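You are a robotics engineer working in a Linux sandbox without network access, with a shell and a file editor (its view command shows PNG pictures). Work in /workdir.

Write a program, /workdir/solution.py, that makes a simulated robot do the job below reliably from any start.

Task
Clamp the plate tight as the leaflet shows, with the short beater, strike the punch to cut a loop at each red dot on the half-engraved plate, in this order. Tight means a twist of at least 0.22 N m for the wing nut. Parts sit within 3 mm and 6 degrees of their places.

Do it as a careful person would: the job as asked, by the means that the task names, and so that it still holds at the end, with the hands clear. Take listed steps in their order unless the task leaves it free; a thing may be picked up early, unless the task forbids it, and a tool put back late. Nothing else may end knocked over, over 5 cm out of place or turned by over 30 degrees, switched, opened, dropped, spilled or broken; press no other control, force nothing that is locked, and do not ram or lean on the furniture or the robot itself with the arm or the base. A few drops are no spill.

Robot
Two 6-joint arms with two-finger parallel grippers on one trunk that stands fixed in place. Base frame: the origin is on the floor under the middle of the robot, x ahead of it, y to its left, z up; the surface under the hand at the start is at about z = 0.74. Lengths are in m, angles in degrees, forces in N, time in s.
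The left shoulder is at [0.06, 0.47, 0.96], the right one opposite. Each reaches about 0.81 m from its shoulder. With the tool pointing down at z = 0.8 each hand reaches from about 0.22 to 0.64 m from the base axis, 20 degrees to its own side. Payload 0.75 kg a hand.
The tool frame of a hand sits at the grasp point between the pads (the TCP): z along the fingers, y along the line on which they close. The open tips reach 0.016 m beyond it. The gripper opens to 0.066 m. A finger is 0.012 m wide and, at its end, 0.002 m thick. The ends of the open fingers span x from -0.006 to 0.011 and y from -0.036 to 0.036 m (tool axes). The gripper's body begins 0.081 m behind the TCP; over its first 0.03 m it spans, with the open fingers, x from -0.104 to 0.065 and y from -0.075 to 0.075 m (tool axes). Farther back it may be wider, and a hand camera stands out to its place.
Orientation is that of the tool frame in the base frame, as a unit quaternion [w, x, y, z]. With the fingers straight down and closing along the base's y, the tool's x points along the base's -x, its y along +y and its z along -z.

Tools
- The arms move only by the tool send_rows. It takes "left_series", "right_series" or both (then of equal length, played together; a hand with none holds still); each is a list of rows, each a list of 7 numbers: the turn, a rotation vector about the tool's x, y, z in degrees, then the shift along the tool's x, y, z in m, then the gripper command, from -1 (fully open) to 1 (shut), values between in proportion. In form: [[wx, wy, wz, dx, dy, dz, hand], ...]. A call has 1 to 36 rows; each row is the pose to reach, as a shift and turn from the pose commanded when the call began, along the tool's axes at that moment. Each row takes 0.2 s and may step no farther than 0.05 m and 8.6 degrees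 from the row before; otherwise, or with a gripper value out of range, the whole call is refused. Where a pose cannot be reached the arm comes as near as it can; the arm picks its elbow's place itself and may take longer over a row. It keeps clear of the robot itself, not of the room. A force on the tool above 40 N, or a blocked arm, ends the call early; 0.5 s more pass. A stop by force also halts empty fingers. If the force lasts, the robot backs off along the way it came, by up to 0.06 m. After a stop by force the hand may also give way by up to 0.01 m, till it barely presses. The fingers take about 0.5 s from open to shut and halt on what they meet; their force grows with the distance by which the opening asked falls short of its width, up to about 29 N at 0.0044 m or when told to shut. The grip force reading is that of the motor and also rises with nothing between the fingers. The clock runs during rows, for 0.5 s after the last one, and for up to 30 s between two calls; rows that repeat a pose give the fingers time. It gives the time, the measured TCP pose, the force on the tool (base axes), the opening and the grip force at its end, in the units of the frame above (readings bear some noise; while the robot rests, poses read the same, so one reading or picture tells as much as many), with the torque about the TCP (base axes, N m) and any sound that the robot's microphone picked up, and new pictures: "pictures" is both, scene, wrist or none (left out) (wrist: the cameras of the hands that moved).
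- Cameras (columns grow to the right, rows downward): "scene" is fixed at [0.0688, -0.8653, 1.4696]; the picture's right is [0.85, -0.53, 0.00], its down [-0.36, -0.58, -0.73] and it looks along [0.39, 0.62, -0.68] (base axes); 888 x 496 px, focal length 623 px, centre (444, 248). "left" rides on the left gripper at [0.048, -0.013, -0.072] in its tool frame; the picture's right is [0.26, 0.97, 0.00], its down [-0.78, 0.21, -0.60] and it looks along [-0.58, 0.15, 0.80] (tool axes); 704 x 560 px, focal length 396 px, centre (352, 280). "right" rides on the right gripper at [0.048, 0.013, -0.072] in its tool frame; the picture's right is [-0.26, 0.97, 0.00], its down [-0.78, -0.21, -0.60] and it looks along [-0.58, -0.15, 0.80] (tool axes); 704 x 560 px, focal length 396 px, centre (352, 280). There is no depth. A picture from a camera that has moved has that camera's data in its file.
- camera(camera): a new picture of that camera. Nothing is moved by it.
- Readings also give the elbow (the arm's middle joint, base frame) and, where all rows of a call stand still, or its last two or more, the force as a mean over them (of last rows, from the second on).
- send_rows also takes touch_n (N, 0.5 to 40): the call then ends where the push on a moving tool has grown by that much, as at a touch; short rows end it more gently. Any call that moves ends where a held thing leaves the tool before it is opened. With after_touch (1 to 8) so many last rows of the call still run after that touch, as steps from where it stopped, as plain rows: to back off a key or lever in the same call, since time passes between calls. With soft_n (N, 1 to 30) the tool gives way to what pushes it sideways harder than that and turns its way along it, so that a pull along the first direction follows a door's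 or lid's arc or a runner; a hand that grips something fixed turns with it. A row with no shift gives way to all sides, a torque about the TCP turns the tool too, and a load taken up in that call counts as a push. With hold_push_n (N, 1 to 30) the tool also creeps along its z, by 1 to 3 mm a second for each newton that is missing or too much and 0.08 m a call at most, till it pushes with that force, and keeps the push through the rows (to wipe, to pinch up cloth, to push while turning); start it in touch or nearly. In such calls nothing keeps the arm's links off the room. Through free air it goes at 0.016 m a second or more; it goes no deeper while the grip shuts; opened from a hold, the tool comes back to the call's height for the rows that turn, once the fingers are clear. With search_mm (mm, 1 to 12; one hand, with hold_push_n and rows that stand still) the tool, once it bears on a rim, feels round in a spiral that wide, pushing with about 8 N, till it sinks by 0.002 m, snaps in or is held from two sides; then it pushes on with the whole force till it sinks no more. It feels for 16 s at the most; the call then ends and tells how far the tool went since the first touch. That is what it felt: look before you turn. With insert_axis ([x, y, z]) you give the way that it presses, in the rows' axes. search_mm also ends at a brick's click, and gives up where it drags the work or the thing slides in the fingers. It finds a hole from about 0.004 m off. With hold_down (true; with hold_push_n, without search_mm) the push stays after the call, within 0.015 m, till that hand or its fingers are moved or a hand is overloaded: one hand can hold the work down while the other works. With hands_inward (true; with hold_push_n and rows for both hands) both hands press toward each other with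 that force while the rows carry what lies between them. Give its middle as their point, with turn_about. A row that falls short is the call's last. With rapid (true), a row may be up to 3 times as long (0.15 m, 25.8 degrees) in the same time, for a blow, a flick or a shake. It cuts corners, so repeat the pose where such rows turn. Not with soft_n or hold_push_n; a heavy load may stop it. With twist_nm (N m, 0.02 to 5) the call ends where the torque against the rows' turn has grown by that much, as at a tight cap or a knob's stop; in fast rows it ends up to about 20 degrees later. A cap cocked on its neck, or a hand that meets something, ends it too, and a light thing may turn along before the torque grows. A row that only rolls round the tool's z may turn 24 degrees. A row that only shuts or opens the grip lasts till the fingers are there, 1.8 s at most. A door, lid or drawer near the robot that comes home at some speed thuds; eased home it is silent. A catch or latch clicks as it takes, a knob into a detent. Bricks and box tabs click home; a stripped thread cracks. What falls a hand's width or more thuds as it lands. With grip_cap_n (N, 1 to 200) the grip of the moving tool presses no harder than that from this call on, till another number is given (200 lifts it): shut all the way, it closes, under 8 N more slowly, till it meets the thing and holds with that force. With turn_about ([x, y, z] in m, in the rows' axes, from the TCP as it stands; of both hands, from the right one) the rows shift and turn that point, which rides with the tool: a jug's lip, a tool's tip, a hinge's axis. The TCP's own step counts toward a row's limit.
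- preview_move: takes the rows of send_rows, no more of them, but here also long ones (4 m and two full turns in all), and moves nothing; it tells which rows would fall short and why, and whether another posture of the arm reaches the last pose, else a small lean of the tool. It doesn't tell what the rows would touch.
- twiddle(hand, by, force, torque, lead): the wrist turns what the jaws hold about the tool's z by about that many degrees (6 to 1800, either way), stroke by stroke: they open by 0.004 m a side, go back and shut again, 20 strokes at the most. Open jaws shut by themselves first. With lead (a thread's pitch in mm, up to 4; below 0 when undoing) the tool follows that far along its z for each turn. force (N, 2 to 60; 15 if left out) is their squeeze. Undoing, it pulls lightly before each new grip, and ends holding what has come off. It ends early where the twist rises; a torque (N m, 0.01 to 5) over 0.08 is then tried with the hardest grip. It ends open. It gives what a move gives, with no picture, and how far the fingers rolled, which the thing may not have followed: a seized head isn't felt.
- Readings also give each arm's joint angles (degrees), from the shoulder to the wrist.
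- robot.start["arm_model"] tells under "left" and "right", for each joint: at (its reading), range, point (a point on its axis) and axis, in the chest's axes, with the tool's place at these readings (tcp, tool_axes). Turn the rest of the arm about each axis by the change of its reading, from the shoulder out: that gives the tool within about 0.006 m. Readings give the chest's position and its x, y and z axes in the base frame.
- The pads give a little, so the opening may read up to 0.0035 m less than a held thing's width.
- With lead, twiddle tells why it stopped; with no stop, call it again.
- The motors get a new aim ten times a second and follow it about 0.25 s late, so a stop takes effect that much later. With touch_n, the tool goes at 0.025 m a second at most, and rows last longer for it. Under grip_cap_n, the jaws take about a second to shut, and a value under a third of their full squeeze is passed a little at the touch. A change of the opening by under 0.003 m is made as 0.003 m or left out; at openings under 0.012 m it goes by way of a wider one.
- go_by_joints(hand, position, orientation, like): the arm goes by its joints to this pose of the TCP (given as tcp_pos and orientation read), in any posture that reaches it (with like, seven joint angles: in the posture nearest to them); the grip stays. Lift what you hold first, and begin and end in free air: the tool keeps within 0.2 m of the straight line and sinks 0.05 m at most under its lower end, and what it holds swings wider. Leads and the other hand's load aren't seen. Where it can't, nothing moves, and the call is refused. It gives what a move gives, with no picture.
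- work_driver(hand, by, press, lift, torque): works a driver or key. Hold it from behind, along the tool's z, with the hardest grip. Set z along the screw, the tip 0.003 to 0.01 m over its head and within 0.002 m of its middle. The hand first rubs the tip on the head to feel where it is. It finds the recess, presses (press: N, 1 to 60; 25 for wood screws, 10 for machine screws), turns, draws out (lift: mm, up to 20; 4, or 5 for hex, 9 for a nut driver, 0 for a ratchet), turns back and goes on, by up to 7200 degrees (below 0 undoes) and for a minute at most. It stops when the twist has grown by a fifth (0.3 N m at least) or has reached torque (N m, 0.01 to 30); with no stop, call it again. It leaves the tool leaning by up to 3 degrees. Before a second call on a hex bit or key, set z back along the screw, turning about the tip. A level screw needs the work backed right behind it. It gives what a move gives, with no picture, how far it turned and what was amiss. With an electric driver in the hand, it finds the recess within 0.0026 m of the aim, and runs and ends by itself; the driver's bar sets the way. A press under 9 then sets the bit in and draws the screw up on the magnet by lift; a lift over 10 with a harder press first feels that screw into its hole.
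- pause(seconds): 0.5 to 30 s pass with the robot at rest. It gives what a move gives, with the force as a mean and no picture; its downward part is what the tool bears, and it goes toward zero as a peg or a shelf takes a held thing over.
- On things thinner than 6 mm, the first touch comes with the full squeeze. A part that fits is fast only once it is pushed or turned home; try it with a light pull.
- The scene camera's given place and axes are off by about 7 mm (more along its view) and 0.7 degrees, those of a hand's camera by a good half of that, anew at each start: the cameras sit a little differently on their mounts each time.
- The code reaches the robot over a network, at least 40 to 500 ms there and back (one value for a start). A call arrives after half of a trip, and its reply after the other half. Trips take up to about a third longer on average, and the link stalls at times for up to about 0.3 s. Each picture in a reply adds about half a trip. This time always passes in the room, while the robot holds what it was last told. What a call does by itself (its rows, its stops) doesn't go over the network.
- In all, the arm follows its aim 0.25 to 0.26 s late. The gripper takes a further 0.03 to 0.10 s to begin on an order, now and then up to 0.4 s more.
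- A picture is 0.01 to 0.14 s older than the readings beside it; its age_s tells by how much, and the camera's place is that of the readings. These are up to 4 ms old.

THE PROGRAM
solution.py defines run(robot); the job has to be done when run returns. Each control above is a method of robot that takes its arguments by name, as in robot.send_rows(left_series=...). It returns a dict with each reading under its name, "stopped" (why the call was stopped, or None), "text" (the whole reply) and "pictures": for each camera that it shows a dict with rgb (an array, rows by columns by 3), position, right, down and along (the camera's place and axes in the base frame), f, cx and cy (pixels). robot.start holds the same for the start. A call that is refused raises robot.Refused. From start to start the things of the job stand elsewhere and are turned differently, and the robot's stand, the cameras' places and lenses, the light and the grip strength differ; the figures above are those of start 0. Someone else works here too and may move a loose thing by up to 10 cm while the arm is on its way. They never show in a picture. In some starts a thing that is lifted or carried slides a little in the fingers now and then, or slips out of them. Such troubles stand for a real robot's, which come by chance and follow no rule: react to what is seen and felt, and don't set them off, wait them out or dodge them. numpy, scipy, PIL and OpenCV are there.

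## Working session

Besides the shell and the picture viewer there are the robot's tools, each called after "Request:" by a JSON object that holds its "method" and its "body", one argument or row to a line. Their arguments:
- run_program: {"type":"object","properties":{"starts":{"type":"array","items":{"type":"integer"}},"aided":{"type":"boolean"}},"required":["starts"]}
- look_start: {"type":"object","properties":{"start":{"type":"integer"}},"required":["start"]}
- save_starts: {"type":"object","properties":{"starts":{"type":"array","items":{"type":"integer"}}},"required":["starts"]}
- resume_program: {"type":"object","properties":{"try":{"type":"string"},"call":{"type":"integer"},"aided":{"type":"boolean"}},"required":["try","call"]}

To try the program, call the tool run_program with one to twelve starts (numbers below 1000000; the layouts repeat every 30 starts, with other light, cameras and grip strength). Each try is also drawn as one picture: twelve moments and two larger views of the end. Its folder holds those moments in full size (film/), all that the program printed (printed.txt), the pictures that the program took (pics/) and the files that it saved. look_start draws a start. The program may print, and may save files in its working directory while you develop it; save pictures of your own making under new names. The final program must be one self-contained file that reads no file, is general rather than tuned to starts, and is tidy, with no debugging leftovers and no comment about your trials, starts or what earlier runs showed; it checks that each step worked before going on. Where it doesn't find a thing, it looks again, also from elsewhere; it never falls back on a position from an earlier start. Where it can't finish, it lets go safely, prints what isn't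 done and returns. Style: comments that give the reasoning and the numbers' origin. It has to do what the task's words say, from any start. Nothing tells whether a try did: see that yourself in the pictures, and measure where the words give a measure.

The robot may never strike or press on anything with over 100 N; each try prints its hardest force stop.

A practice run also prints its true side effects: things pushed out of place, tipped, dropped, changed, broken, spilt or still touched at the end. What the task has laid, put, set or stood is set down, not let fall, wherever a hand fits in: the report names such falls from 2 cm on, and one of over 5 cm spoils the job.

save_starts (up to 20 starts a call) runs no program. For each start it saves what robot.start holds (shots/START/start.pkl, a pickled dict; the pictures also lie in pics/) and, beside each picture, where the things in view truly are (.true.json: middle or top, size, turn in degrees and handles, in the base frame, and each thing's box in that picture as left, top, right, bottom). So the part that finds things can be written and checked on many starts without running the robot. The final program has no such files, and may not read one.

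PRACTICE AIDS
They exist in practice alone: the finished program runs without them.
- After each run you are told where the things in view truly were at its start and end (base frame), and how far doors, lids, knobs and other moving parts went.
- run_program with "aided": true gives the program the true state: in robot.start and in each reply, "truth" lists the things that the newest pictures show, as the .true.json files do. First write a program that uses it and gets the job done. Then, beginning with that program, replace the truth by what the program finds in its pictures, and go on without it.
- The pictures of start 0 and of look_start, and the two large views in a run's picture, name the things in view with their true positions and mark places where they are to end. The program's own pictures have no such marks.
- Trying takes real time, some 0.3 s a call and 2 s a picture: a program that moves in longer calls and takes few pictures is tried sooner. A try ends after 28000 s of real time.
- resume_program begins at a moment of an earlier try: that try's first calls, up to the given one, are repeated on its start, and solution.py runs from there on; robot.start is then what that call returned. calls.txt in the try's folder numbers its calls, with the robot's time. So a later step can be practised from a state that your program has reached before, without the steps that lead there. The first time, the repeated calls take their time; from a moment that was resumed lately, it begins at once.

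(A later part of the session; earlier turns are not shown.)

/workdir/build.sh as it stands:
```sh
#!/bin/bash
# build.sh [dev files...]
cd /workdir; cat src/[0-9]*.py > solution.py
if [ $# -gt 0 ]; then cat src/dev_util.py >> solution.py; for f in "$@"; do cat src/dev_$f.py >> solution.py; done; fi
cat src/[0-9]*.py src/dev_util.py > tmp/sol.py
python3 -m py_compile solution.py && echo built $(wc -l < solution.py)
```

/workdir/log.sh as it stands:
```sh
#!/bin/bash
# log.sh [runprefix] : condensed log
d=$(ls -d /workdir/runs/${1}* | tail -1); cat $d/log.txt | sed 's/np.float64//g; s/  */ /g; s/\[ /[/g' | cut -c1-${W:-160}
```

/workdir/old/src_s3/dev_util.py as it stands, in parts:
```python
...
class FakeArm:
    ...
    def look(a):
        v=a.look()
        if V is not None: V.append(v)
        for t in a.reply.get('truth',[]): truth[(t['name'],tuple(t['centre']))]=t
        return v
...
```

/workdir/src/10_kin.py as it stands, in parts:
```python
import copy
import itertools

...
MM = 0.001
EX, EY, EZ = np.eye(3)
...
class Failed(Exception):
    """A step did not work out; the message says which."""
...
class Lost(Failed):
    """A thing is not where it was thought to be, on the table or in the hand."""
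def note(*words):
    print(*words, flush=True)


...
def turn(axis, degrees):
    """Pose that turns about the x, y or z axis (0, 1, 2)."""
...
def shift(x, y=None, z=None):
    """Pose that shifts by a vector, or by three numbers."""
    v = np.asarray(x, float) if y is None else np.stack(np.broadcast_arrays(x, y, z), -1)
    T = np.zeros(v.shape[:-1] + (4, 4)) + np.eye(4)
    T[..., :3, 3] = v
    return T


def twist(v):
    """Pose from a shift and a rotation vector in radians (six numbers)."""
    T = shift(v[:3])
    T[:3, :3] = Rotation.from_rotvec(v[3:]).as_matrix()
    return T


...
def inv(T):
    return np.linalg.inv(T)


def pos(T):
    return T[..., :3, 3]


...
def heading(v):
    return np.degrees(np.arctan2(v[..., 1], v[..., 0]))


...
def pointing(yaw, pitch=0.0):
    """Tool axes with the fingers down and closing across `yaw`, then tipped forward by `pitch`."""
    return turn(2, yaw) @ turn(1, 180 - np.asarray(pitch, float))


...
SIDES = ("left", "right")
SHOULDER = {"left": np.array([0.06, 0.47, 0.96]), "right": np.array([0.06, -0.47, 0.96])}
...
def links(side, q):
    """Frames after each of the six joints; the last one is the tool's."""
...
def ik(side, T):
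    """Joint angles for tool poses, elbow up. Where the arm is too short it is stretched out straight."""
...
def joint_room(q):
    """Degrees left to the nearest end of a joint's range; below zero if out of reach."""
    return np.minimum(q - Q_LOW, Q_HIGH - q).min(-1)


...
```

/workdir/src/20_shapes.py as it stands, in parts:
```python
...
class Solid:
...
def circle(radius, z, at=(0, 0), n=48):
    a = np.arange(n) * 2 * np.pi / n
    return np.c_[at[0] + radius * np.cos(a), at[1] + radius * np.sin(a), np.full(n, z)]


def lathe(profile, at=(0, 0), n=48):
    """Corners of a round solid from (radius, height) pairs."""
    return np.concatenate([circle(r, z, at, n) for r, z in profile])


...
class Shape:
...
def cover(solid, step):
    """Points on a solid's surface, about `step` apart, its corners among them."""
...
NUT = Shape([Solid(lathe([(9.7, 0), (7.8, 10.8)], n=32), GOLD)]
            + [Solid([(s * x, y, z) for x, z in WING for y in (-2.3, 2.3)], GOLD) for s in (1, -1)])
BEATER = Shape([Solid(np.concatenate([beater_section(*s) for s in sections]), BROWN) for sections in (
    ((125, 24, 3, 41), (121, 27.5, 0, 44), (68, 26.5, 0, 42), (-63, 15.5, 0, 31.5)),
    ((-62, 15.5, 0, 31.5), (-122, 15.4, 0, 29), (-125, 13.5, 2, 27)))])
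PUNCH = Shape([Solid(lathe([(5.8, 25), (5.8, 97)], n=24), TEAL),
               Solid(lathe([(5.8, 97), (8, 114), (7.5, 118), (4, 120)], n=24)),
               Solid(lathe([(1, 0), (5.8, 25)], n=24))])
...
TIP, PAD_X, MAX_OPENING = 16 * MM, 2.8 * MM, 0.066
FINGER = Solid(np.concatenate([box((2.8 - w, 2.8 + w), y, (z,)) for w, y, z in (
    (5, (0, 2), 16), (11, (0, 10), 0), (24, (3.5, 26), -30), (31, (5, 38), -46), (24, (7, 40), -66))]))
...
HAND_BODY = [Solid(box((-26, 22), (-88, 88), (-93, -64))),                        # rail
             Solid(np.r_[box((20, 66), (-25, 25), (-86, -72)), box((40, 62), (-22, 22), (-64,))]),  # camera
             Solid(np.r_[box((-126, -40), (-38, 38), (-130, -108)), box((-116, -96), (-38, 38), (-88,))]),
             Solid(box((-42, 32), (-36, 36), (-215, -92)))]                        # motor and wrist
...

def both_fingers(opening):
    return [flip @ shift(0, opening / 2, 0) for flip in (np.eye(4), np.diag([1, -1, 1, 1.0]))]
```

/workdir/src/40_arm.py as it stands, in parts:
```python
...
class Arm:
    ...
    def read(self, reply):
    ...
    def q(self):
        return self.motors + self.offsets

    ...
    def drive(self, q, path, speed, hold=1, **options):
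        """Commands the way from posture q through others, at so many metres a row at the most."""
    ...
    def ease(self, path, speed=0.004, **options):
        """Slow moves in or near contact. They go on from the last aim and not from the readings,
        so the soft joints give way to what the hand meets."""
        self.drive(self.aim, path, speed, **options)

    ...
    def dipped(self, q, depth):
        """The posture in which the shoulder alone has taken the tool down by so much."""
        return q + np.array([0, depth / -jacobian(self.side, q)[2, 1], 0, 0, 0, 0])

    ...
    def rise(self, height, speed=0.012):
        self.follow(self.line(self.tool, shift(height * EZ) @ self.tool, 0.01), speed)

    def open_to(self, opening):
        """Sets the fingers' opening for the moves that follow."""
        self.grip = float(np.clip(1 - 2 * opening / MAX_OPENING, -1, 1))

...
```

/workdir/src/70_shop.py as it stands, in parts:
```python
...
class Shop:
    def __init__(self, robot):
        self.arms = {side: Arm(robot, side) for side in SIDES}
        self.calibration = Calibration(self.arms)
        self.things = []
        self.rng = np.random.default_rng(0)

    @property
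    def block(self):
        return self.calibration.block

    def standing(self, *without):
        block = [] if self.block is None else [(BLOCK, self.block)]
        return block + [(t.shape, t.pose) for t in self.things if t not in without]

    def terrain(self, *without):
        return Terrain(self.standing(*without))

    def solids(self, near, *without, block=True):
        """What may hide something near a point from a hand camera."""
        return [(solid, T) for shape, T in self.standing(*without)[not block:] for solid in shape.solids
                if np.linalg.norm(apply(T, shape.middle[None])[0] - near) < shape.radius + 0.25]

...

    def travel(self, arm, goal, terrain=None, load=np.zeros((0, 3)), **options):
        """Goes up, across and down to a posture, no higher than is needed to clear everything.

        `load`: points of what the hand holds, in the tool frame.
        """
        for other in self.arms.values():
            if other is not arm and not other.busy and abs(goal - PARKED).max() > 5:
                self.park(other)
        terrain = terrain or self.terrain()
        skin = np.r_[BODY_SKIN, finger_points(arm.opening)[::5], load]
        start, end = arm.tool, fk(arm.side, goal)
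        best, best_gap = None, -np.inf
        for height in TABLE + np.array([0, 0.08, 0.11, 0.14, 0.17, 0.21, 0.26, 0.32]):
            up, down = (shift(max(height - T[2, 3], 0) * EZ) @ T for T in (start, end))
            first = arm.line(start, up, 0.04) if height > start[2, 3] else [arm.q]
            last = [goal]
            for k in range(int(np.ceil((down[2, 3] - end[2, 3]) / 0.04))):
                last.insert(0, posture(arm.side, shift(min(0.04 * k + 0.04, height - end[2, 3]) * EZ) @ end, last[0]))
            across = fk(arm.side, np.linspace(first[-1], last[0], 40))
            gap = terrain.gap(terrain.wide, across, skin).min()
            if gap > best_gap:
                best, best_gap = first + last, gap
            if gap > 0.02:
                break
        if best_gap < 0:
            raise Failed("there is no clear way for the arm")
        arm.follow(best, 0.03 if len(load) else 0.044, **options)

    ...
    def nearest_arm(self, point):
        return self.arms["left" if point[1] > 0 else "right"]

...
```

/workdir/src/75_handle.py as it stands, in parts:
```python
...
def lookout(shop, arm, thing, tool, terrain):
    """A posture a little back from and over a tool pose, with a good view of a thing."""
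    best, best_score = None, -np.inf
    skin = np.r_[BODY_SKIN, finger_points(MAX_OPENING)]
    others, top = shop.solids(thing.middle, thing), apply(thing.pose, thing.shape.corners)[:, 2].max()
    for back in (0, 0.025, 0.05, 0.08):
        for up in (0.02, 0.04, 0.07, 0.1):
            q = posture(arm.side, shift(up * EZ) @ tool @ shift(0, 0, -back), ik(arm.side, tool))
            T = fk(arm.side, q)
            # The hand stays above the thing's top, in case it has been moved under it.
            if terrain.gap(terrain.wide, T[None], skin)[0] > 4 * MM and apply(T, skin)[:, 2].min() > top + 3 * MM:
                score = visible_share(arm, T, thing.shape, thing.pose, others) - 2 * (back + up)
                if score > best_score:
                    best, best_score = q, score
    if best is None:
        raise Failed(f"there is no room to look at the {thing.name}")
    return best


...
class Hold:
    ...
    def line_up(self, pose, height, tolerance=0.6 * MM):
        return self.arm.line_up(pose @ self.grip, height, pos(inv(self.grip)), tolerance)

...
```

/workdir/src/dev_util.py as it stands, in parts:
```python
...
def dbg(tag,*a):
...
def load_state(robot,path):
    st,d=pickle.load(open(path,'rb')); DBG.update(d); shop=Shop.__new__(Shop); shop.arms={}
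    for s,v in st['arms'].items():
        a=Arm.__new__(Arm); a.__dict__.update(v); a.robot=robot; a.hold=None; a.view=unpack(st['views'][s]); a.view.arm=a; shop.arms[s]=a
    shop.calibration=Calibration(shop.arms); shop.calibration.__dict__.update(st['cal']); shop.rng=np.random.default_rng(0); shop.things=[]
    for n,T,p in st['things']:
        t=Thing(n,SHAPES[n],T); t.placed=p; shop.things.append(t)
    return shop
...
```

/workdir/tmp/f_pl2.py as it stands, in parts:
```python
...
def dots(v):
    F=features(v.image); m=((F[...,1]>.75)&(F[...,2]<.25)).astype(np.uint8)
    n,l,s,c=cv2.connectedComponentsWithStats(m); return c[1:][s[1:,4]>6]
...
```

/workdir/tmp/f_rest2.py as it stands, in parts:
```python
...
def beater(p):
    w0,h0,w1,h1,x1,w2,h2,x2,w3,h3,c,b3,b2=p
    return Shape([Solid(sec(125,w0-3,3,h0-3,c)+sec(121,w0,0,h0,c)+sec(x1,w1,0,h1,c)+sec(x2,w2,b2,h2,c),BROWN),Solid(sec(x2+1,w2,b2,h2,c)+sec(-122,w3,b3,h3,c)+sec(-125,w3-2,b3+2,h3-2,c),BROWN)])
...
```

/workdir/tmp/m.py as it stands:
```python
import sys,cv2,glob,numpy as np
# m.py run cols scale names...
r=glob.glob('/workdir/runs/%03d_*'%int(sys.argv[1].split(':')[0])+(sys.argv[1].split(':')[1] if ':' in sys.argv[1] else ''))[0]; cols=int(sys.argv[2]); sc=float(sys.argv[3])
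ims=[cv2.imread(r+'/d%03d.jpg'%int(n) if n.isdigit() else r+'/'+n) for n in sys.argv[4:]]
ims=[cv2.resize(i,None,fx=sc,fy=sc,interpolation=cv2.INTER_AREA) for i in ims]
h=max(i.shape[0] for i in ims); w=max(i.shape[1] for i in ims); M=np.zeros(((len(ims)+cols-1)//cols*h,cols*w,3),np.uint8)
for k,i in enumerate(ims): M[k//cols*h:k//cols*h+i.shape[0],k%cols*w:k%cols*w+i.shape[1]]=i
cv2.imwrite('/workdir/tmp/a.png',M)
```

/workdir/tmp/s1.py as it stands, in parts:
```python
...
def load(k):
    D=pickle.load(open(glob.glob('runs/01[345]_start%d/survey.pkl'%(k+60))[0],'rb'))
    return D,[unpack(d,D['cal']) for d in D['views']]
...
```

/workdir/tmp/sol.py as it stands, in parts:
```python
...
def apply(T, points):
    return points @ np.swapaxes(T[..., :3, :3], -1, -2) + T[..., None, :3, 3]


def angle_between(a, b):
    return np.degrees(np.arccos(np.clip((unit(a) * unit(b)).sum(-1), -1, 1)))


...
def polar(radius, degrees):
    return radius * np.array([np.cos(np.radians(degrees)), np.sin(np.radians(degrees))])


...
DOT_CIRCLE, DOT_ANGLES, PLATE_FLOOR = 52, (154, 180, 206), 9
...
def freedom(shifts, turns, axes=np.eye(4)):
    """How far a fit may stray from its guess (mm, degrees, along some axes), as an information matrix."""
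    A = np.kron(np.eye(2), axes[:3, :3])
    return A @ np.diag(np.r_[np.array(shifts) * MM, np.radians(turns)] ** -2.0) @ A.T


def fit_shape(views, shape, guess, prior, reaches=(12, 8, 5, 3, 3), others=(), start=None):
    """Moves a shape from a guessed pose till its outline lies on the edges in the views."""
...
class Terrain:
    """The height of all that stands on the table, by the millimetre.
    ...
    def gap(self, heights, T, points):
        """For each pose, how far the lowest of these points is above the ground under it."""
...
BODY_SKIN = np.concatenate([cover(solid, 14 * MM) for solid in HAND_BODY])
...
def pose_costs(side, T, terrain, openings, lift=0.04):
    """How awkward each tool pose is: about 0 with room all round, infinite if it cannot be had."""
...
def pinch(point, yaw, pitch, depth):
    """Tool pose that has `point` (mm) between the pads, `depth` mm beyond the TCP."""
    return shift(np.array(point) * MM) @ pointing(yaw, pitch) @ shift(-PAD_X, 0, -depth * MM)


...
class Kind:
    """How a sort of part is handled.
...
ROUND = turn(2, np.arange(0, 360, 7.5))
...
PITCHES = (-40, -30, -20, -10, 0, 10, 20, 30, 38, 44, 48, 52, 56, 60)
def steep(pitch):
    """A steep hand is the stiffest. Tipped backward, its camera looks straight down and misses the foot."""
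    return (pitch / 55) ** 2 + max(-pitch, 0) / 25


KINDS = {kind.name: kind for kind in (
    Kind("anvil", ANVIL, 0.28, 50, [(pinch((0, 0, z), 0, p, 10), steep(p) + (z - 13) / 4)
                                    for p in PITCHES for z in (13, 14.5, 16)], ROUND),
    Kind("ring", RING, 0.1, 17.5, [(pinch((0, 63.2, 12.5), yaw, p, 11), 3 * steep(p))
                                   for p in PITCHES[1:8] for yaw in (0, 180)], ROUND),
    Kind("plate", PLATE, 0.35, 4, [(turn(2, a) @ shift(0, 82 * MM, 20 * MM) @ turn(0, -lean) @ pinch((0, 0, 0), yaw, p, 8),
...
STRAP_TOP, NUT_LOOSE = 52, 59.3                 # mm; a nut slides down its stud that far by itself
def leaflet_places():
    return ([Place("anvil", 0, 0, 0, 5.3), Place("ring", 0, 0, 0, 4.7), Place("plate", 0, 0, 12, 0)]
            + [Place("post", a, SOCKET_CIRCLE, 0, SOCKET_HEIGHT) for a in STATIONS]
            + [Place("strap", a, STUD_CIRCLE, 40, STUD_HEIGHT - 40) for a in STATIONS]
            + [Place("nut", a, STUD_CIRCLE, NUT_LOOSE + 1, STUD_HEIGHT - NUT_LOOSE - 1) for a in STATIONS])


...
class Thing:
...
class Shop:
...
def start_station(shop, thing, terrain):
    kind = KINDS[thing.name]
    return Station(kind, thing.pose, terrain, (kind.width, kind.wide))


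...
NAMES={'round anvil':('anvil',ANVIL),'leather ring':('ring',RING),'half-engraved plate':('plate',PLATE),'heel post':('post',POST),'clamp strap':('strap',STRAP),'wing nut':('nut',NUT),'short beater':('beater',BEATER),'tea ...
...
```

```bash
cd /workdir; W=210 ./log.sh 035 | grep -v line_up | grep -v ' back'
```

```text
[423 949s] fork right 28
[425 958s] see nut m0.99/115 [108.44 1.42 60.63] 157.4 [104.6 -3.8 71.7] y157.0 t0 #74
[429 966s] in [0.53 2.07 3.98] [42.59 59.16 35.38 0.21 57.11 -113.07] 0.0277
[431 970s] stroke 0 [6.75 -4.67 1.26] [0.11] 111.8 [104.6 -3.8 71.7] y-19.0 t0 #75
[434 979s] stroke 1 [5.09 -3.38 1.32] [0.09] 111.8 [104.6 -3.8 70.7] y159.0 t0
[437 989s] stroke 2 [6.36 -4.66 2.43] [0.09] 111.9 [104.6 -3.8 70.7] y-18.0 t0
[440 998s] stroke 3 [6.42 -4.46 2. ] [0.07] 112.1 [104.6 -3.8 69.7] y161.0 t0
[443 1007s] stroke 4 [6.38 -4.55 1.94] [0.05] 112.0 [104.6 -3.8 68.7] y-19.0 t0
[446 1017s] stroke 5 [3.44 -2.21 -1.41] [0.1] 111.7 [104.6 -3.8 68.7] y155.0 t0
[449 1026s] stroke 6 [9.44 -5.88 3.74] [0.08] 111.7 [104.6 -3.8 67.7] y0.0 t0
[452 1036s] stroke 7 [6.48 -4.94 2.85] [0.12] 111.6 [104.6 -3.8 67.7] y164.0 t0
[470 1059s] stroke 8 [8.59 -6.27 1.35] [0.07 0.08 0.05 0.08 0.18 0.16 -0. 0.14 0.07 0.06 0.07 0.07 0.17 -0.02 0.05 0.06] 111.4 [104.6 -3.8 66.7] y-9.0 t0
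[488 1083s] stroke 9 [2.6 -2.18 -0.33] [0.01 0.08 0.12 0.11 0.2 0.13 0.09 0.07 0.14 0.03 0.03 0.04 0.04 0.03 0.05 0.02] 111.3 [104.6 -3.8 65.7] y159.0 t0 #76
[506 1106s] stroke 10 [3.28 -2.62 -0.08] [0.05 0.02 0.08 0.1 0.11 0.13 0.16 0.13 0.11 0.02 0.03 0.06 0.02 0.05 0.06 0.08] 111.3 [104.6 -3.8 65.7] y-22.0 t0
[524 1130s] stroke 11 [3.99 -3. -0.91] [0.02 0.06 0.07 0.06 0.1 0.09 0.14 0.06 0.13 0.08 0.03 0.01 0.07 0.12 0.09 0.06] 111.3 [104.6 -3.8 64.7] y160.0 t0
[530 1141s] stroke 12 [0.14 5.32 4.68] [0.04 0.11 0.25 0.36] -33.4 [104.6 -3.8 64.7] y128.0 t0
[534 1150s] see nut m0.79/95 [108.39 1.06 53.56] -51.23 [104.6 -3.8 64.7] y128.0 t0 #77
[534 1150s] plate [-4.4 -4.2 25.7] y-92.0 t0 [-57.9 -97.9 45.7] y-122.0 t0 [-57.9 91.1 45.7] y120.0 t0 [104.6 -3.8 45.7] y1.0 t0
[534 1150s] fork left 0
[537 1162s] see nut m0.99/101 [-54.13 92.98 60.25] 104.4 [-56.9 91.1 71.7] y104.0 t0 #78
[541 1168s] in [0.14 -0.91 1.15] [-48.4 38.13 70.85 0.44 70.89 28.5 ] 0.0281
[543 1171s] stroke 0 [-1.62 -2.21 1.03] [0.04] 111.6 [-56.9 91.1 71.7] y69.0 t0 #79
[546 1181s] stroke 1 [-2.75 -2.68 1.65] [0.06] 111.8 [-56.9 91.1 71.7] y-108.0 t0
[549 1190s] stroke 2 [-2.27 -2.46 0.52] [0.08] 111.9 [-56.9 91.1 70.7] y70.0 t0
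[552 1200s] stroke 3 [-2.56 -2.42 0.93] [-0.] 112.0 [-56.9 91.1 69.7] y-109.0 t0
[555 1209s] stroke 4 [-2.46 -2.4 1.46] [0.05] 111.9 [-56.9 91.1 69.7] y72.0 t0
[558 1218s] stroke 5 [-1.72 -1.39 1.29] [0.06] 112.0 [-56.9 91.1 68.7] y-110.0 t0
[561 1228s] stroke 6 [-2.02 -1.15 0.52] [0.02] 111.9 [-56.9 91.1 68.7] y71.0 t0
[564 1237s] stroke 7 [-1.53 -1.37 0.93] [0.06] 111.8 [-56.9 91.1 67.7] y-111.0 t0
[582 1261s] stroke 8 [-2.01 -1.7 0.46] [0.05 0.04 0.05 0.06 0.05 0.06 0.04 0.04 0.06 0.03 0.02 0.07 0.01 0.06 0.04 -0.01] 111.8 [-56.9 91.1 66.7] y71.0 t0
[600 1284s] stroke 9 [-2.35 -1.68 0.22] [0.05 0.04 0.04 0.04 0.04 0.06 0.01 0.04 0.07 0.05 0.02 0.04 0.07 0.03 0.03 0.04] 111.6 [-56.9 91.1 66.7] y-108.0 t0 #80
[618 1308s] stroke 10 [-2.47 -1.81 0.53] [0.05 0.04 0.03 0.04 -0.01 0.02 0.03 0.04 0.07 0.06 0.05 0.07 0.07 0.02 0.1 0.03] 111.5 [-56.9 91.1 65.7] y72.0 t0
[636 1331s] stroke 11 [-2.01 -0.98 0.24] [-0. 0.04 0.05 -0.02 0.04 0.05 0.06 0.03 0.06 0.01 0.08 0.07 0.05 0.08 0.05 0.05] 111.4 [-56.9 91.1 64.7] y-108.0 t0
[654 1354s] stroke 12 [-2.12 0.56 -0.23] [0.06 0.02 0.05 0.02 0.04 0.04 0.05 0.06 0.04 0.07 0.1 0.08 0.12 0.17 0.26 0.4 ] 110.4 [-56.9 91.1 64.7] y76.0 t0
[658 1363s] see nut m0.76/89 [-54.66 93.78 54.51] -104 [-56.9 91.1 64.7] y76.0 t0 #81
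[658 1363s] plate [-4.4 -4.2 25.7] y-92.0 t0 [-57.9 -96.9 45.7] y-122.0 t0 [-57.9 91.1 45.7] y120.0 t0 [104.6 -3.8 45.7] y1.0 t0
[658 1363s] fork right 0
[661 1374s] see nut m0.88/92 [-53.39 -93.27 60.71] 2.42 [-57.9 -96.9 71.7] y-177.0 t0 #82
[665 1380s] in [1.63 -0.31 2.82] [46.99 36.15 73.99 -0.53 69.81 43.34] 0.0277
[667 1383s] stroke 0 [0.89 -1.16 -0.88] [0.09] 111.9 [-57.9 -96.9 71.7] y162.0 t0 #83
[670 1393s] stroke 1 [2.31 -1.68 0.62] [0.08] 111.9 [-57.9 -96.9 71.7] y-16.0 t0
[673 1402s] stroke 2 [2.22 -1.41 -0.05] [0.08] 111.6 [-57.9 -96.9 70.7] y161.0 t0
[676 1412s] stroke 3 [2.06 -1.22 0.48] [0.08] 112.2 [-57.9 -96.9 70.7] y-17.0 t0
[679 1421s] stroke 4 [0.95 -1.39 0.37] [0.09] 111.7 [-57.9 -96.9 69.7] y165.0 t0
[682 1430s] stroke 5 [1.41 -1.38 0.48] [0.06] 111.7 [-57.9 -96.9 68.7] y-16.0 t0
[685 1440s] stroke 6 [1.73 -0.52 0.14] [0.07] 112.0 [-57.9 -96.9 68.7] y161.0 t0
[688 1449s] stroke 7 [1.05 -1.74 0.63] [0.02] 112.0 [-57.9 -96.9 67.7] y-15.0 t0
[706 1473s] stroke 8 [0.15 -1.14 0.16] [0. 0.04 0.04 0.04 0.04 0.05 0.03 0.03 0.08 0.08 0.06 0.03 0.06 0.06 0.11 0.05] 111.7 [-57.9 -96.9 66.7] y165.0 t0
[724 1496s] stroke 9 [-0.17 -0.34 -0.39] [0.04 0.05 0.08 0.05 0.05 0.04 0.05 0.06 0.05 0.07 0.06 0.05 0.06 0.06 0.03 0.04] 111.8 [-57.9 -96.9 66.7] y-18.0 t0 #84
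[742 1519s] stroke 10 [-0.25 -0.98 -0.43] [0.05 0.07 0.04 0.06 0.02 0.02 0.04 0.04 0.06 0.04 0.04 0.06 0.04 0.05 0.07 0.01] 111.9 [-57.9 -96.9 65.7] y165.0 t0
[760 1543s] stroke 11 [0.21 -1.29 -0.19] [0.07 -0.01 -0. 0.07 0.01 0.08 0.08 0.05 0.04 0.09 0.04 0.05 0.1 0.03 0.05 0.06] 111.9 [-57.9 -96.9 65.7] y-15.0 t0
[778 1567s] stroke 12 [0.46 -2.36 0.06] [-0.01 0.02 0.06 0.06 0.04 0.06 0.04 0.04 0.07 0.09 0.05 0.07 0.08 0.04 0.1 0.2 ] 111.5 [-57.9 -96.9 64.7] y170.0 t0
[782 1575s] stroke 13 [-0.23 1.9 1.13] [0.07 0.28] -57.1 [-57.9 -96.9 64.7] y161.0 t0
[786 1584s] see nut m0.92/98 [-53.65 -93.58 54.47] -18.92 [-57.9 -96.9 64.7] y161.0 t0 #85
[786 1584s] plate [-4.4 -4.2 25.7] y-92.0 t0 [-57.9 -96.9 45.7] y-122.0 t0 [-57.9 91.1 45.7] y120.0 t0 [104.6 -3.8 45.7] y1.0 t0
[786 1584s] STATE snug at call 786
```

```bash
cd /workdir; W=100 ./log.sh 035 | grep ' back' | head -12; python3 tmp/m.py 35 3 0.6 75 76 77 79 80 81
```

```text
[432 975s] back [1.14 2.06 2.08] -0.03078
[435 984s] back [0.14 2.03 0.37] 0.003555
[438 994s] back [1.41 1.47 -0.92] -0.01523
[441 1003s] back [0.96 1.3 2.37] 0.03025
[444 1012s] back [0.87 1.56 -0.26] 0.0004688
[447 1022s] back [1.47 0.33 2.14] 0.02404
[450 1031s] back [1.47 1.22 6.01] -0.03025
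[453 1041s] back [1.01 1.07 1.59] -0.02646
[471 1064s] back [-0.09 0.51 0.01] -0.01702
[489 1088s] back [2.04 2.24 4.08] -0.01761
[507 1111s] back [0.05 0.38 1.03] 0.01884
[525 1135s] back [-0.59 0.4 2.04] -0.01577
```

View /workdir/tmp/a.png

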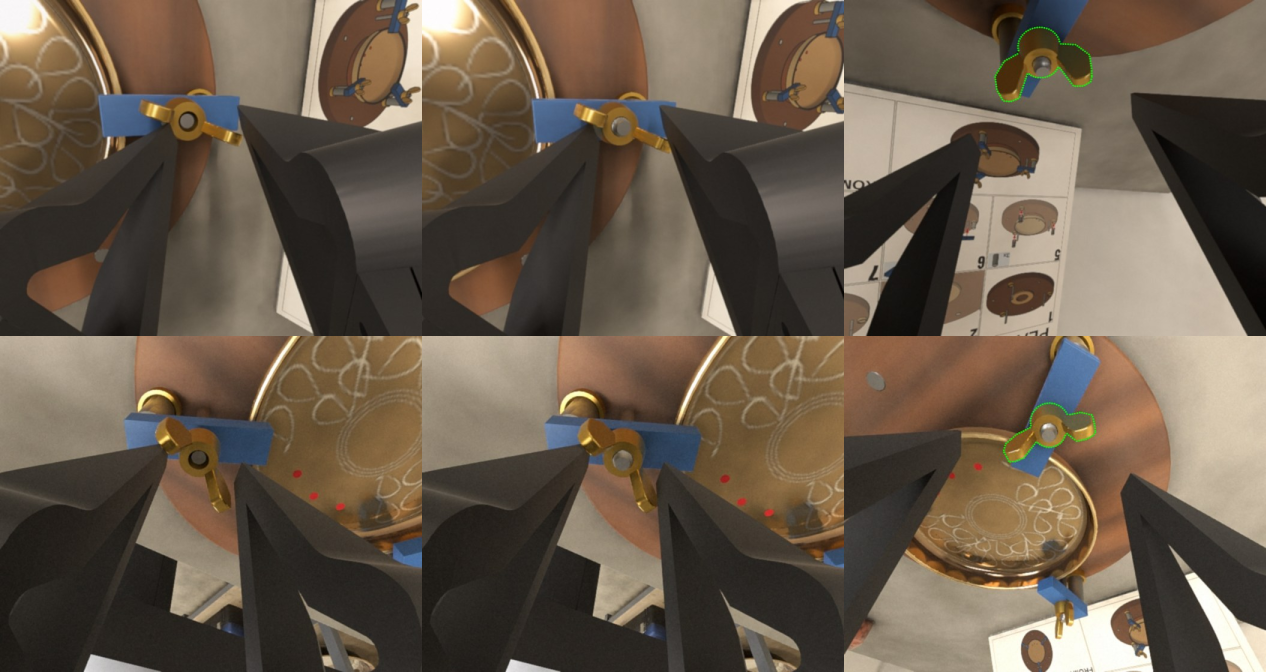

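```bash
cd /workdir
cat > src/80_screw.py <<'E'


# ----------------------------------------------------------------------------------------------
# Turning the wing nuts. No hand can stand upright over the far stud, so none is turned in a
# grip: the half-open fingers are set down between the wings and rolled like a fork, which drives
# the nut even from a slant, as a universal joint does.
# ----------------------------------------------------------------------------------------------

FORK_OPENING, FORK_HEIGHT = 27 * MM, 13.5 * MM  # clear of the hub, and well within the wings' span
RUN_DOWN = 2130                                 # degrees from where a nut hangs to where it meets the strap
STIFFNESS = 0.014                               # N m for each degree beyond that, at the most
# Readings of the twist. Up to 0.2 N m of it is friction in the wrist and between fork and wings,
# and a slanted fork passes on 0.8 of the rest or more; so TIGHT leaves the nut 0.32 N m at least.
SNUG, TIGHT = 0.3, 0.6
# Of a stroke's 224 degrees the first 44 take up the slack, so it ends as it began, half a turn on.
STROKE = 112
ROLL = np.array([0, 0, 0, 0, 0, 1.0])


class Fork:
    """Works one nut. `turned` counts the degrees that it may have gone at the most."""

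    def __init__(self, shop, nut):
        self.shop, self.nut, self.turned = shop, nut, 0.0
        self.stud = pos(nut.pose)[:2]
        terrain, ways = shop.terrain(), []
        for side, slant in itertools.product(SIDES, range(0, 46, 2)):
            self.axes = pointing(heading(pos(nut.pose) - SHOULDER[side]), slant)
            room = joint_room(ik(side, shift(0, 0, [0, 0.04]) @ self.pose(0))).min()
            if room > 2 and terrain.gap(terrain.wide, self.pose(np.arange(-125, 126, 10)), BODY_SKIN).min() > 0:
                ways.append((slant / 25 + np.exp(-room / 8), side, slant, self.axes))
        if not ways:
            raise Failed("no hand reaches a nut to turn it")
        _, side, slant, self.axes = min(ways)
        self.arm = shop.arms[side]
        # So high that the lower finger tip passes 7 mm over the wings.
        self.lift = NUT.corners[:, 2].max() - FORK_HEIGHT + FORK_OPENING / 2 * np.sin(np.radians(slant)) + 7 * MM
        dbg("fork", side, slant)

    @property
    def foot(self):
        return self.shop.block[2, 3] + np.interp(self.turned, [0, RUN_DOWN], [NUT_LOOSE, STRAP_TOP]) * MM

    def pose(self, roll):
        return shift(*self.stud, self.foot + FORK_HEIGHT) @ self.axes @ turn(2, roll) @ shift(0, 0, -TIP)

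    def miss(self):
        return pos((self.arm.tool - self.pose(0)) @ shift(TIP * EZ))

    def roll_to(self, roll, **options):
        self.arm.ease([self.arm.aim + ROLL * (roll - self.arm.aim[5])], 0.055, hold=0, **options)

    def sight(self):
        """Sees where the nut is for this arm and how its wings stand; gives its height over the strap."""
        shop, arm, nut = self.shop, self.arm, self.nut
        terrain, others = shop.terrain(), shop.solids(nut.middle, nut)
        guess = shift(*pos(nut.pose)[:2], self.foot) @ turn(2, heading(nut.pose[:3, 0]))
        arm.open_to(MAX_OPENING)
        for roll in (0, -60, 60):
            shop.travel(arm, lookout(shop, arm, nut, self.pose(roll), terrain), terrain)
            view = arm.look()
            fit = max((fit_shape([view], NUT, guess @ turn(2, a), freedom([2.5] * 3, [1, 1, 15]),
                                 (22, 14, 8, 5, 3, 3), others) for a in range(0, 180, 30)), key=lambda fit: fit.match)
            dbg("see", nut, view, fit, pos(inv(shop.block) @ fit.pose) * 1e3, heading(fit.pose[:3, 0]))
            if fit.match > 0.5:
                self.stud = pos(fit.pose)[:2]
                nut.pose = shift(pos(guess)) @ turn(2, heading(fit.pose[:3, 0]))
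                return fit.pose[2, 3] - shop.block[2, 3] - STRAP_TOP * MM
        raise Lost("a nut is not seen on its stud")

    def enter(self):
        """Comes down midway between the wings."""
        arm, rolls = self.arm, np.arange(-125, 55, 3.0)
        self.sight()
        roll = rolls[np.argmin(abs(self.pose(rolls)[:, :3, 1] @ self.nut.pose[:3, 0]))]
        arm.open_to(FORK_OPENING)
        self.shop.travel(arm, arm.dipped(ik(arm.side, self.pose(roll)), -self.lift), margin=0)
        arm.drive(arm.q, [arm.line_up(self.pose(roll), self.lift, TIP * EZ, MM)], 0.008)
        self.down, self.level = arm.aim * (1 - ROLL), self.foot

    def swing_back(self):
        """Lifts out, rolls back and comes down again, as much lower as the nut has gone."""
        arm = self.arm
        down = arm.dipped(self.down, self.level - self.foot)
        ups = [arm.dipped(down, -k * self.lift) for k in (0, 0.3, 0.65, 1, 1)]
        arm.ease([q + ROLL * (STROKE - 15) for q in ups] + [q - ROLL * STROKE for q in ups[::-1]], 0.055)

    def stroke(self, twist):
        """Rolls to the stroke's end, or till the reading has reached `twist`; tells whether it has."""
        arm, start = self.arm, self.arm.aim[5]
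        if self.turned + STROKE - start < RUN_DOWN:
            self.roll_to(STROKE, twist_nm=TIGHT)
        log = []
        while arm.aim[5] < STROKE - 1 and -arm.twist < twist:
            self.roll_to(min(arm.aim[5] + max((twist - abs(arm.twist)) / STIFFNESS, 4), STROKE))
            log.append(-arm.twist)
        self.turned += max(arm.q[5] - start - (2 * STROKE - 180), 0)
        dbg("stroke", int(self.turned), int(start), int(arm.q[5]), self.miss() * 1e3, np.array(log))
        return -arm.twist >= twist

    def leave(self):
        self.roll_to(self.arm.q[5] - 20)
        self.arm.rise(self.lift + 0.01)

    def tighten(self, twist):
        """Turns the nut till it lies on the strap and takes this twist."""
        inside = False
        for _ in range(30):
            try:
                if not inside:
                    self.enter()
                # Fingers that stay high have come down on a wing.
                inside = self.miss()[2] < 8 * MM
                if not inside:
                    dbg("high", self.miss() * 1e3)
                    self.arm.rise(self.lift)
                elif not self.stroke(twist):
                    self.swing_back()
                else:
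                    self.leave()
                    inside = False
                    # Seen from close by, a nut looks up to 2.5 mm higher than it is.
                    if self.turned > RUN_DOWN - 200 and self.sight() < 4 * MM:
                        return
            except Stopped as trouble:
                note("trouble:", trouble)
                dbg("TROUBLE", trouble)
                self.leave()
                inside = False
        raise Failed("a nut does not get tight")


def tighten_clamp(shop, nuts):
    """All nuts are run down before any is tightened, so that the plate is not tipped."""
    forks = [Fork(shop, nut) for nut in nuts]
    for fork in forks[:-1]:
        fork.tighten(SNUG)
    for fork in forks[::-1]:
        fork.tighten(TIGHT)
E
python3 - <<'E'
def sub(f,a,b):
    s=open(f).read(); assert a in s,(f,a); open(f,'w').write(s.replace(a,b,1))
sub('src/70_shop.py','load=np.zeros((0, 3)), **options):','load=np.zeros((0, 3)), margin=0.02):')
sub('src/70_shop.py','if gap > 0.02:','if gap > margin:')
sub('src/70_shop.py','0.044, **options)','0.044)')
sub('src/70_shop.py','''    def terrain(self, *without):
        return Terrain(self.standing(*without))
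''','''    def terrain(self, *without):
        return Terrain(self.standing(*without) + self.in_the_way)
''')
sub('src/70_shop.py','''        self.things = []
''','''        self.things = []
        self.in_the_way = []                    # the parts of an arm that waits over the block
''')
sub('src/dev_util.py',"shop.things=[]\n","shop.things=[]; shop.in_the_way=[]\n")
sub('src/20_shapes.py','''
def both_fingers(opening):
    return [flip @ shift(0, opening / 2, 0) for flip in (np.eye(4), np.diag([1, -1, 1, 1.0]))]
''','''
def both_fingers(opening):
    return [flip @ shift(0, opening / 2, 0) for flip in (np.eye(4), np.diag([1, -1, 1, 1.0]))]


def arm_shapes(side, q, opening):
    """Forearm, hand and fingers as (shape, pose) pairs."""
    frames = links(side, q)
    return ([(Shape([Solid(lathe([(45, 0), (45, 330)], n=8))]), frames[2]), (Shape(HAND_BODY), frames[5])]
            + [(Shape([FINGER]), frames[5] @ T) for T in both_fingers(opening)])
''')
sub('src/75_handle.py','for up in (0.02, 0.04, 0.07, 0.1):','for up in (0.02, 0.04, 0.07, 0.1, 0.13):')
E
cat > src/85_strike.py <<'E'


# ----------------------------------------------------------------------------------------------
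# Striking the punch. One hand holds it from the side, high up and with the camera on top, from
# where that sees the tip; the other holds the beater at its balance and strikes with the thick end.
# ----------------------------------------------------------------------------------------------

KINDS["punch"] = Kind("punch", PUNCH, 0.1, 11.6,
                      [(pinch((0, 0, z), 0, -p, 5), abs(p - 72) / 10 + (z - 80) / 15)
                       for p in (64, 68, 72, 76) for z in (80, 85, 90)], ROUND, play=((2, 0.5, 2), (1, 4, 1)))
KINDS["punch"].wide = 45 * MM                   # its head and its lean in the stand must pass too
KINDS["beater"] = Kind("beater", BEATER, 0.3, 48,
                       [(pinch((x, 0, 20), yaw, p, 4), steep(p) + abs(x - 35) / 20)
                        for p in PITCHES[:-3] for x in (25, 35, 45) for yaw in (0, 180)], np.eye(4))
PUNCH_LENGTH = PUNCH.corners[:, 2].max()
FACE = shift(-95 * MM, 0, 0)                    # the beater's pose when the middle of its thick end is on a point
SWING = 0.1                                     # height from which it strikes


def plan_strikes(shop, punch, beater, dots):
    """The moves that take punch and beater. Each ends at the turn in which the tool is held over the dots."""
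    holder = shop.nearest_arm(punch.middle).side
    striker = SIDES[holder == SIDES[0]]
    feet, terrain = shift(dots)[:, None] @ ROUND, shop.terrain(punch, beater)

    def options(thing, side, poses, terrain, lift):
        """Costs by grip and turn, and the move that goes with one of them."""
        kind = KINDS[thing.name]
        start = start_station(shop, thing, shop.terrain(thing))
        k = SIDES.index(side)
        costs = pose_costs(side, poses[:, None] @ kind.grips[:, None], terrain, (kind.width,), lift).max(0)
        costs += (start.costs[k] + kind.grip_costs)[:, None]

        def move(choice):
            grip, spin = np.unravel_index(choice, costs.shape)
            return SimpleNamespace(kind=kind, side=side, grip=kind.grips[grip], start=start.poses[start.choice[k, grip]],
                                   end=ROUND[spin], cost=costs[grip, spin])
        return costs, move

    costs, holding = options(punch, holder, feet, terrain, 0.07)
    best, best_cost = None, np.inf
    for choice in np.argsort(costs, None)[:12]:
        first = holding(choice)
        if first.cost >= best_cost:
            break
        hands = [part for q in ik(holder, shift(dots) @ first.end @ first.grip)
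                 for part in arm_shapes(holder, q, first.kind.width)]
        crowded = Terrain(shop.standing(punch, beater) + hands)
        heads = shift(PUNCH_LENGTH * EZ) @ feet @ FACE
        others, striking = options(beater, striker, heads, crowded, SWING)
        # The beater itself has to pass the other hand, the more widely the better.
        skin = np.concatenate([cover(solid, 8 * MM) for solid in BEATER.solids])
        for aside, cost in ((0, np.inf), (5, 1), (10, 0.4)):
            shaken = shift(circle(aside, 0, n=6) * MM)[:, None, None] @ heads
            gaps = crowded.gap(crowded.wide, shaken.reshape(-1, 4, 4), skin).reshape(-1, len(ROUND)).min(0)
            others += np.where(gaps < 2 * MM, cost, 0)
        second = striking(np.argmin(others))
        if first.cost + second.cost < best_cost:
            best, best_cost = (first, second), first.cost + second.cost
    if best is None:
        raise Failed("the hands do not reach the dots with punch and beater")
    return best
E
sed -i 's/^import itertools$/import itertools\nfrom types import SimpleNamespace/' src/10_kin.py
./build.sh; sed -n 1,25p tmp/p3.py
```

```text
built 2079
from sol import *
import sys,time
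L=pickle.load(open('layouts.pkl','rb'))
SH={n:s for n,s in NAMES.values()}
for k in map(int,sys.argv[1:]):
    B=L[k]['block']; P=L[k]['parts']; out=[]
    fixed=[(BLOCK,B)]+[(SH[m],U) for m,U in P if m not in KINDS]
    for pl in leaflet_places():
        ter=Terrain(fixed,1); kd=KINDS[pl.name]; ps,sl=pl.choices()
        g=Station(kd,B@ps,ter,(kd.width,kd.loose),sl)
        c=g.costs+kd.grip_costs; i=np.unravel_index(c.argmin(),c.shape); T=g.poses[g.choice[i]]@kd.grips[i[1]]
        if g.least>1.2: out.append('%s%d %s c%.1f t%d y%d z%.1f n%d'%(pl.name,heading(pos(pl.pose)),SIDES[i[0]][0],g.least,angle_between(T[:3,2],-EZ),heading((inv(B)@T)[:3,2]),(inv(B@pl.pose)@g.poses[g.choice[i]])[2,3]*1e3,np.isfinite(c).sum()))
        fixed.append((kd.shape,B@pl.pose))
    print(k,' | '.join(out))
```

```bash
cd /workdir/tmp; cat > p4.py <<'E'
from sol import *
import sys,time
L=pickle.load(open('layouts.pkl','rb'))
SH={n:s for n,s in NAMES.values()}
def finished(k):
    B=L[k]['block']; P=L[k]['parts']; shop=Shop.__new__(Shop); shop.in_the_way=[]
    shop.calibration=SimpleNamespace(block=B); shop.arms={s:SimpleNamespace(side=s) for s in SIDES}
    shop.things=[Thing(m,SH[m],U) for m,U in P if m in('stand','punch','beater','leaflet')]
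    for pl in leaflet_places(): shop.things.append(Thing(pl.name,SH[pl.name],B@pl.pose@shift(0,0,-.008*(pl.name=='nut'))))
    return shop
if __name__=='__main__':
  for k in map(int,sys.argv[1:]):
    shop=finished(k); B=shop.block; t0=time.time()
    g=lambda n:[t for t in shop.things if t.name==n][0]
    dots=apply(B,np.array([[*polar(52,a),21] for a in DOT_ANGLES])*MM)
    try: a,b=plan_strikes(shop,g('punch'),g('beater'),dots)
    except Failed as e: print(k,e); continue
    Ta=shift(dots[1])@a.end@a.grip; Tb=shift(dots[1]+PUNCH_LENGTH*EZ)@b.end@FACE@b.grip
    print(k,'%.1fs'%(time.time()-t0),a.side[0],'c%.1f'%a.cost,'t%d y%d z%d'%(angle_between(Ta[:3,2],-EZ),heading(Ta[:3,2]),a.grip[2,3]*1e3),ik(a.side,Ta).astype(int),ik(a.side,a.start@a.grip).astype(int),'| c%.1f t%d y%d'%(b.cost,angle_between(Tb[:3,2],-EZ),heading(b.end[:3,0])),ik(b.side,Tb).astype(int),'f%d'%[Fork(shop,t) for t in shop.things if t.name=='nut'][0].lift.__mul__(1e3))
E
python3 p4.py $(seq 0 29) | sed 's/  */ /g'; grep fork log.txt | awk '{printf "%s%s ", substr($4,1,1),$5}'; rm log.txt
```

```text
0 the hands do not reach the dots with punch and beater
1 the hands do not reach the dots with punch and beater
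2 the hands do not reach the dots with punch and beater
3 the hands do not reach the dots with punch and beater
4 the hands do not reach the dots with punch and beater
5 the hands do not reach the dots with punch and beater
6 the hands do not reach the dots with punch and beater
7 the hands do not reach the dots with punch and beater
8 the hands do not reach the dots with punch and beater
9 the hands do not reach the dots with punch and beater
10 the hands do not reach the dots with punch and beater
11 the hands do not reach the dots with punch and beater
12 the hands do not reach the dots with punch and beater
13 the hands do not reach the dots with punch and beater
14 the hands do not reach the dots with punch and beater
15 the hands do not reach the dots with punch and beater
16 the hands do not reach the dots with punch and beater
17 the hands do not reach the dots with punch and beater
18 the hands do not reach the dots with punch and beater
19 the hands do not reach the dots with punch and beater
20 the hands do not reach the dots with punch and beater
21 the hands do not reach the dots with punch and beater
22 the hands do not reach the dots with punch and beater
23 the hands do not reach the dots with punch and beater
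24 the hands do not reach the dots with punch and beater
25 the hands do not reach the dots with punch and beater
26 the hands do not reach the dots with punch and beater
27 the hands do not reach the dots with punch and beater
28 the hands do not reach the dots with punch and beater
29 the hands do not reach the dots with punch and beatergrep: log.txt: No such file or directory
rm: cannot remove 'log.txt': No such file or directory
```

```bash
cd /workdir/tmp; cat > p5.py <<'E'
from p4 import *
shop=finished(1); B=shop.block; g=lambda n:[t for t in shop.things if t.name==n][0]
dots=apply(B,np.array([[*polar(52,a),21] for a in DOT_ANGLES])*MM)
p,b=g('punch'),g('beater'); print(p.pose, b.pose)
for t in (p,b):
    s=start_station(shop,t,shop.terrain(t)); print(t.name,s.costs.min(1),s.costs[0][:12])
k=KINDS['punch']; feet=shift(dots)[:,None]@ROUND; T=feet[:,None]@k.grips[:,None]; ter=shop.terrain(p,b)
c=pose_costs('left',T,ter,(k.width,),.07); print(c.min(-1))
q=ik('left',T[1,7]); print(np.c_[heading(T[1,7,:,:3,2]),q,ter.gap(ter.wide,T[1,7],BODY_SKIN)*1e3][::2].round())
E
python3 p5.py
```

```text
[[-0.02  1.    0.    0.65]
 [-1.   -0.02  0.    0.39]
 [ 0.    0.    1.    0.75]
 [ 0.    0.    0.    1.  ]] [[ 0.99 -0.12  0.    0.44]
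 [ 0.12  0.99  0.   -0.47]
 [ 0.    0.    1.    0.74]
 [ 0.    0.    0.    1.  ]]
punch [0.73  inf] [0.76 0.74 0.73 1.04 0.9  0.85  inf 1.46 1.14  inf  inf  inf]
beater [ inf 0.02] [inf inf inf inf inf inf inf inf inf inf inf inf]
[[0.02 0.02 0.02 0.02 0.02 0.02 0.02 0.02 0.02 0.03 0.02 0.02]
 [0.02 0.02 0.02 0.03 0.03 0.02 0.02 0.02 0.02 0.03 0.03 0.02]
 [0.04 0.03 0.03 0.04 0.04 0.04 0.04 0.03 0.03 0.11 0.1  0.07]]
[[ 180.  -41.   81.   11.  -62.  135.  -68.  -59.]
 [-165.  -39.   81.   11.  -67.  124.  -75.  -59.]
 [-150.  -36.   81.   11.  -70.  112.  -80.  -19.]
 [-135.  -35.   69.   36.  -70.   95.  -73.  -19.]
 [-120.  -35.   55.   65.  -76.   77.  -63.   19.]
 [-105.  -36.   46.   83.  -88.   63.  -55.  -13.]
 [ -90.  -39.   40.   96. -106.   50.  -44.  -18.]
 [ -75.  -44.   36.  105. -132.   41.  -30.  -31.]
 [ -60.  -51.   34.  110. -165.   36.   -9.  -11.]
 [ -45.  -58.   34.  109.  158.   36.   14.   24.]
 [ -30.  -65.   36.  104.  126.   43.   33.   24.]
 [ -15.  -70.   41.   94.  102.   53.   47.   48.]
 [  -0.  -73.   48.   80.   85.   66.   57.   48.]
 [  15.  -73.   57.   60.   75.   81.   64.   48.]
 [  30.  -73.   75.   24.   70.   99.   78.   36.]
 [  45.  -71.   81.   11.   69.  114.   79.   24.]
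 [  60.  -69.   81.   11.   66.  126.   74.  -11.]
 [  75.  -66.   81.   11.   61.  137.   67.  -18.]
 [  90.  -63.   81.   11.   52.  147.   56.  -31.]
 [ 105.  -59.   80.   11.   38.  155.   40.  -11.]
 [ 120.  -56.   80.   11.   12.  160.   13.   19.]
 [ 135.  -52.   80.   11.  -18.  159.  -19.  -18.]
 [ 150.  -48.   81.   11.  -41.  153.  -44.  -20.]
 [ 165.  -45.   81.   11.  -55.  145.  -59.  -59.]]
```

```bash
cd /workdir; python3 - <<'E'
s=open('src/85_strike.py').read()
a=s.index('def plan_strikes')
s=s[:a]+'''def plan_strikes(shop, punch, beater, dots):
    """The moves that take punch and beater. Each ends at the turn in which the tool is held over the dots."""
    holder = shop.nearest_arm(punch.middle).side
    striker = SIDES[holder == SIDES[0]]
    starts = {thing: start_station(shop, thing, shop.terrain(thing)) for thing in (punch, beater)}
    skin = np.concatenate([cover(solid, 8 * MM) for solid in BEATER.solids])

    def moves(thing, side, costs):
        """From the costs at the dots, by grip and turn: the moves, the cheapest first."""
        kind, start, k = KINDS[thing.name], starts[thing], SIDES.index(side)
        costs = costs + (start.costs[k] + kind.grip_costs)[:, None]
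        for grip, spin in zip(*np.unravel_index(np.argsort(costs, None), costs.shape)):
            yield SimpleNamespace(kind=kind, side=side, grip=kind.grips[grip], cost=costs[grip, spin],
                                  start=start.poses[start.choice[k, grip]], end=ROUND[spin])

    def striking(holding, dot):
        """What each grip and turn of the beater costs with the other hand holding the punch on a dot."""
        q = ik(holder, shift(dot) @ holding.end @ holding.grip)
        terrain = Terrain(shop.standing(punch, beater) + arm_shapes(holder, q, holding.kind.width))
        kind, heads = KINDS["beater"], shift(dot + PUNCH_LENGTH * EZ) @ ROUND @ FACE
        costs = pose_costs(striker, heads @ kind.grips[:, None], terrain, (kind.width,), SWING)
        # The beater itself has to pass that hand too, the more widely the better.
        for aside, cost in ((0, np.inf), (5, 1), (10, 0.4)):
            swayed = (shift(circle(aside, 0, n=6))[:, None] * [1, 1, 1, 1] @ heads).reshape(-1, 4, 4)
            costs += np.where(terrain.gap(terrain.wide, swayed, skin).reshape(6, -1).min(0) < 2 * MM, cost, 0)
        return costs

    kind = KINDS["punch"]
    tools = shift(dots)[:, None, None] @ ROUND @ kind.grips[:, None]
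    costs = pose_costs(holder, tools, shop.terrain(punch, beater), (kind.width,), 0.07).max(0)
    best, best_cost = None, np.inf
    for first in itertools.islice(moves(punch, holder, costs), 12):
        if first.cost < best_cost - 0.5:
            second = next(moves(beater, striker, np.max([striking(first, dot) for dot in dots], 0)))
            if first.cost + second.cost < best_cost:
                best, best_cost = (first, second), first.cost + second.cost
    if best is None:
        raise Failed("the hands do not reach the dots with punch and beater")
    return best
'''
s=s.replace("shift(circle(aside, 0, n=6))[:, None] * [1, 1, 1, 1] @ heads","shift(circle(aside * MM, 0, n=6))[:, None] @ heads")
open('src/85_strike.py','w').write(s)
E
./build.sh; cd tmp; python3 p4.py $(seq 0 29) | sed 's/  */ /g'; grep fork log.txt | awk '{printf "%s%s ", substr($4,1,1),$5}'; rm log.txt
```

```text
built 2075
0 the hands do not reach the dots with punch and beater
1 the hands do not reach the dots with punch and beater
2 the hands do not reach the dots with punch and beater
3 the hands do not reach the dots with punch and beater
4 the hands do not reach the dots with punch and beater
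5 the hands do not reach the dots with punch and beater
6 the hands do not reach the dots with punch and beater
7 the hands do not reach the dots with punch and beater
8 the hands do not reach the dots with punch and beater
9 the hands do not reach the dots with punch and beater
10 the hands do not reach the dots with punch and beater
11 the hands do not reach the dots with punch and beater
12 the hands do not reach the dots with punch and beater
13 the hands do not reach the dots with punch and beater
14 the hands do not reach the dots with punch and beater
15 the hands do not reach the dots with punch and beater
16 the hands do not reach the dots with punch and beater
17 the hands do not reach the dots with punch and beater
18 the hands do not reach the dots with punch and beater
19 the hands do not reach the dots with punch and beater
20 the hands do not reach the dots with punch and beater
21 the hands do not reach the dots with punch and beater
22 the hands do not reach the dots with punch and beater
23 the hands do not reach the dots with punch and beater
24 the hands do not reach the dots with punch and beater
25 the hands do not reach the dots with punch and beater
26 the hands do not reach the dots with punch and beater
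27 the hands do not reach the dots with punch and beater
28 the hands do not reach the dots with punch and beater
29 the hands do not reach the dots with punch and beatergrep: log.txt: No such file or directory
rm: cannot remove 'log.txt': No such file or directory
```

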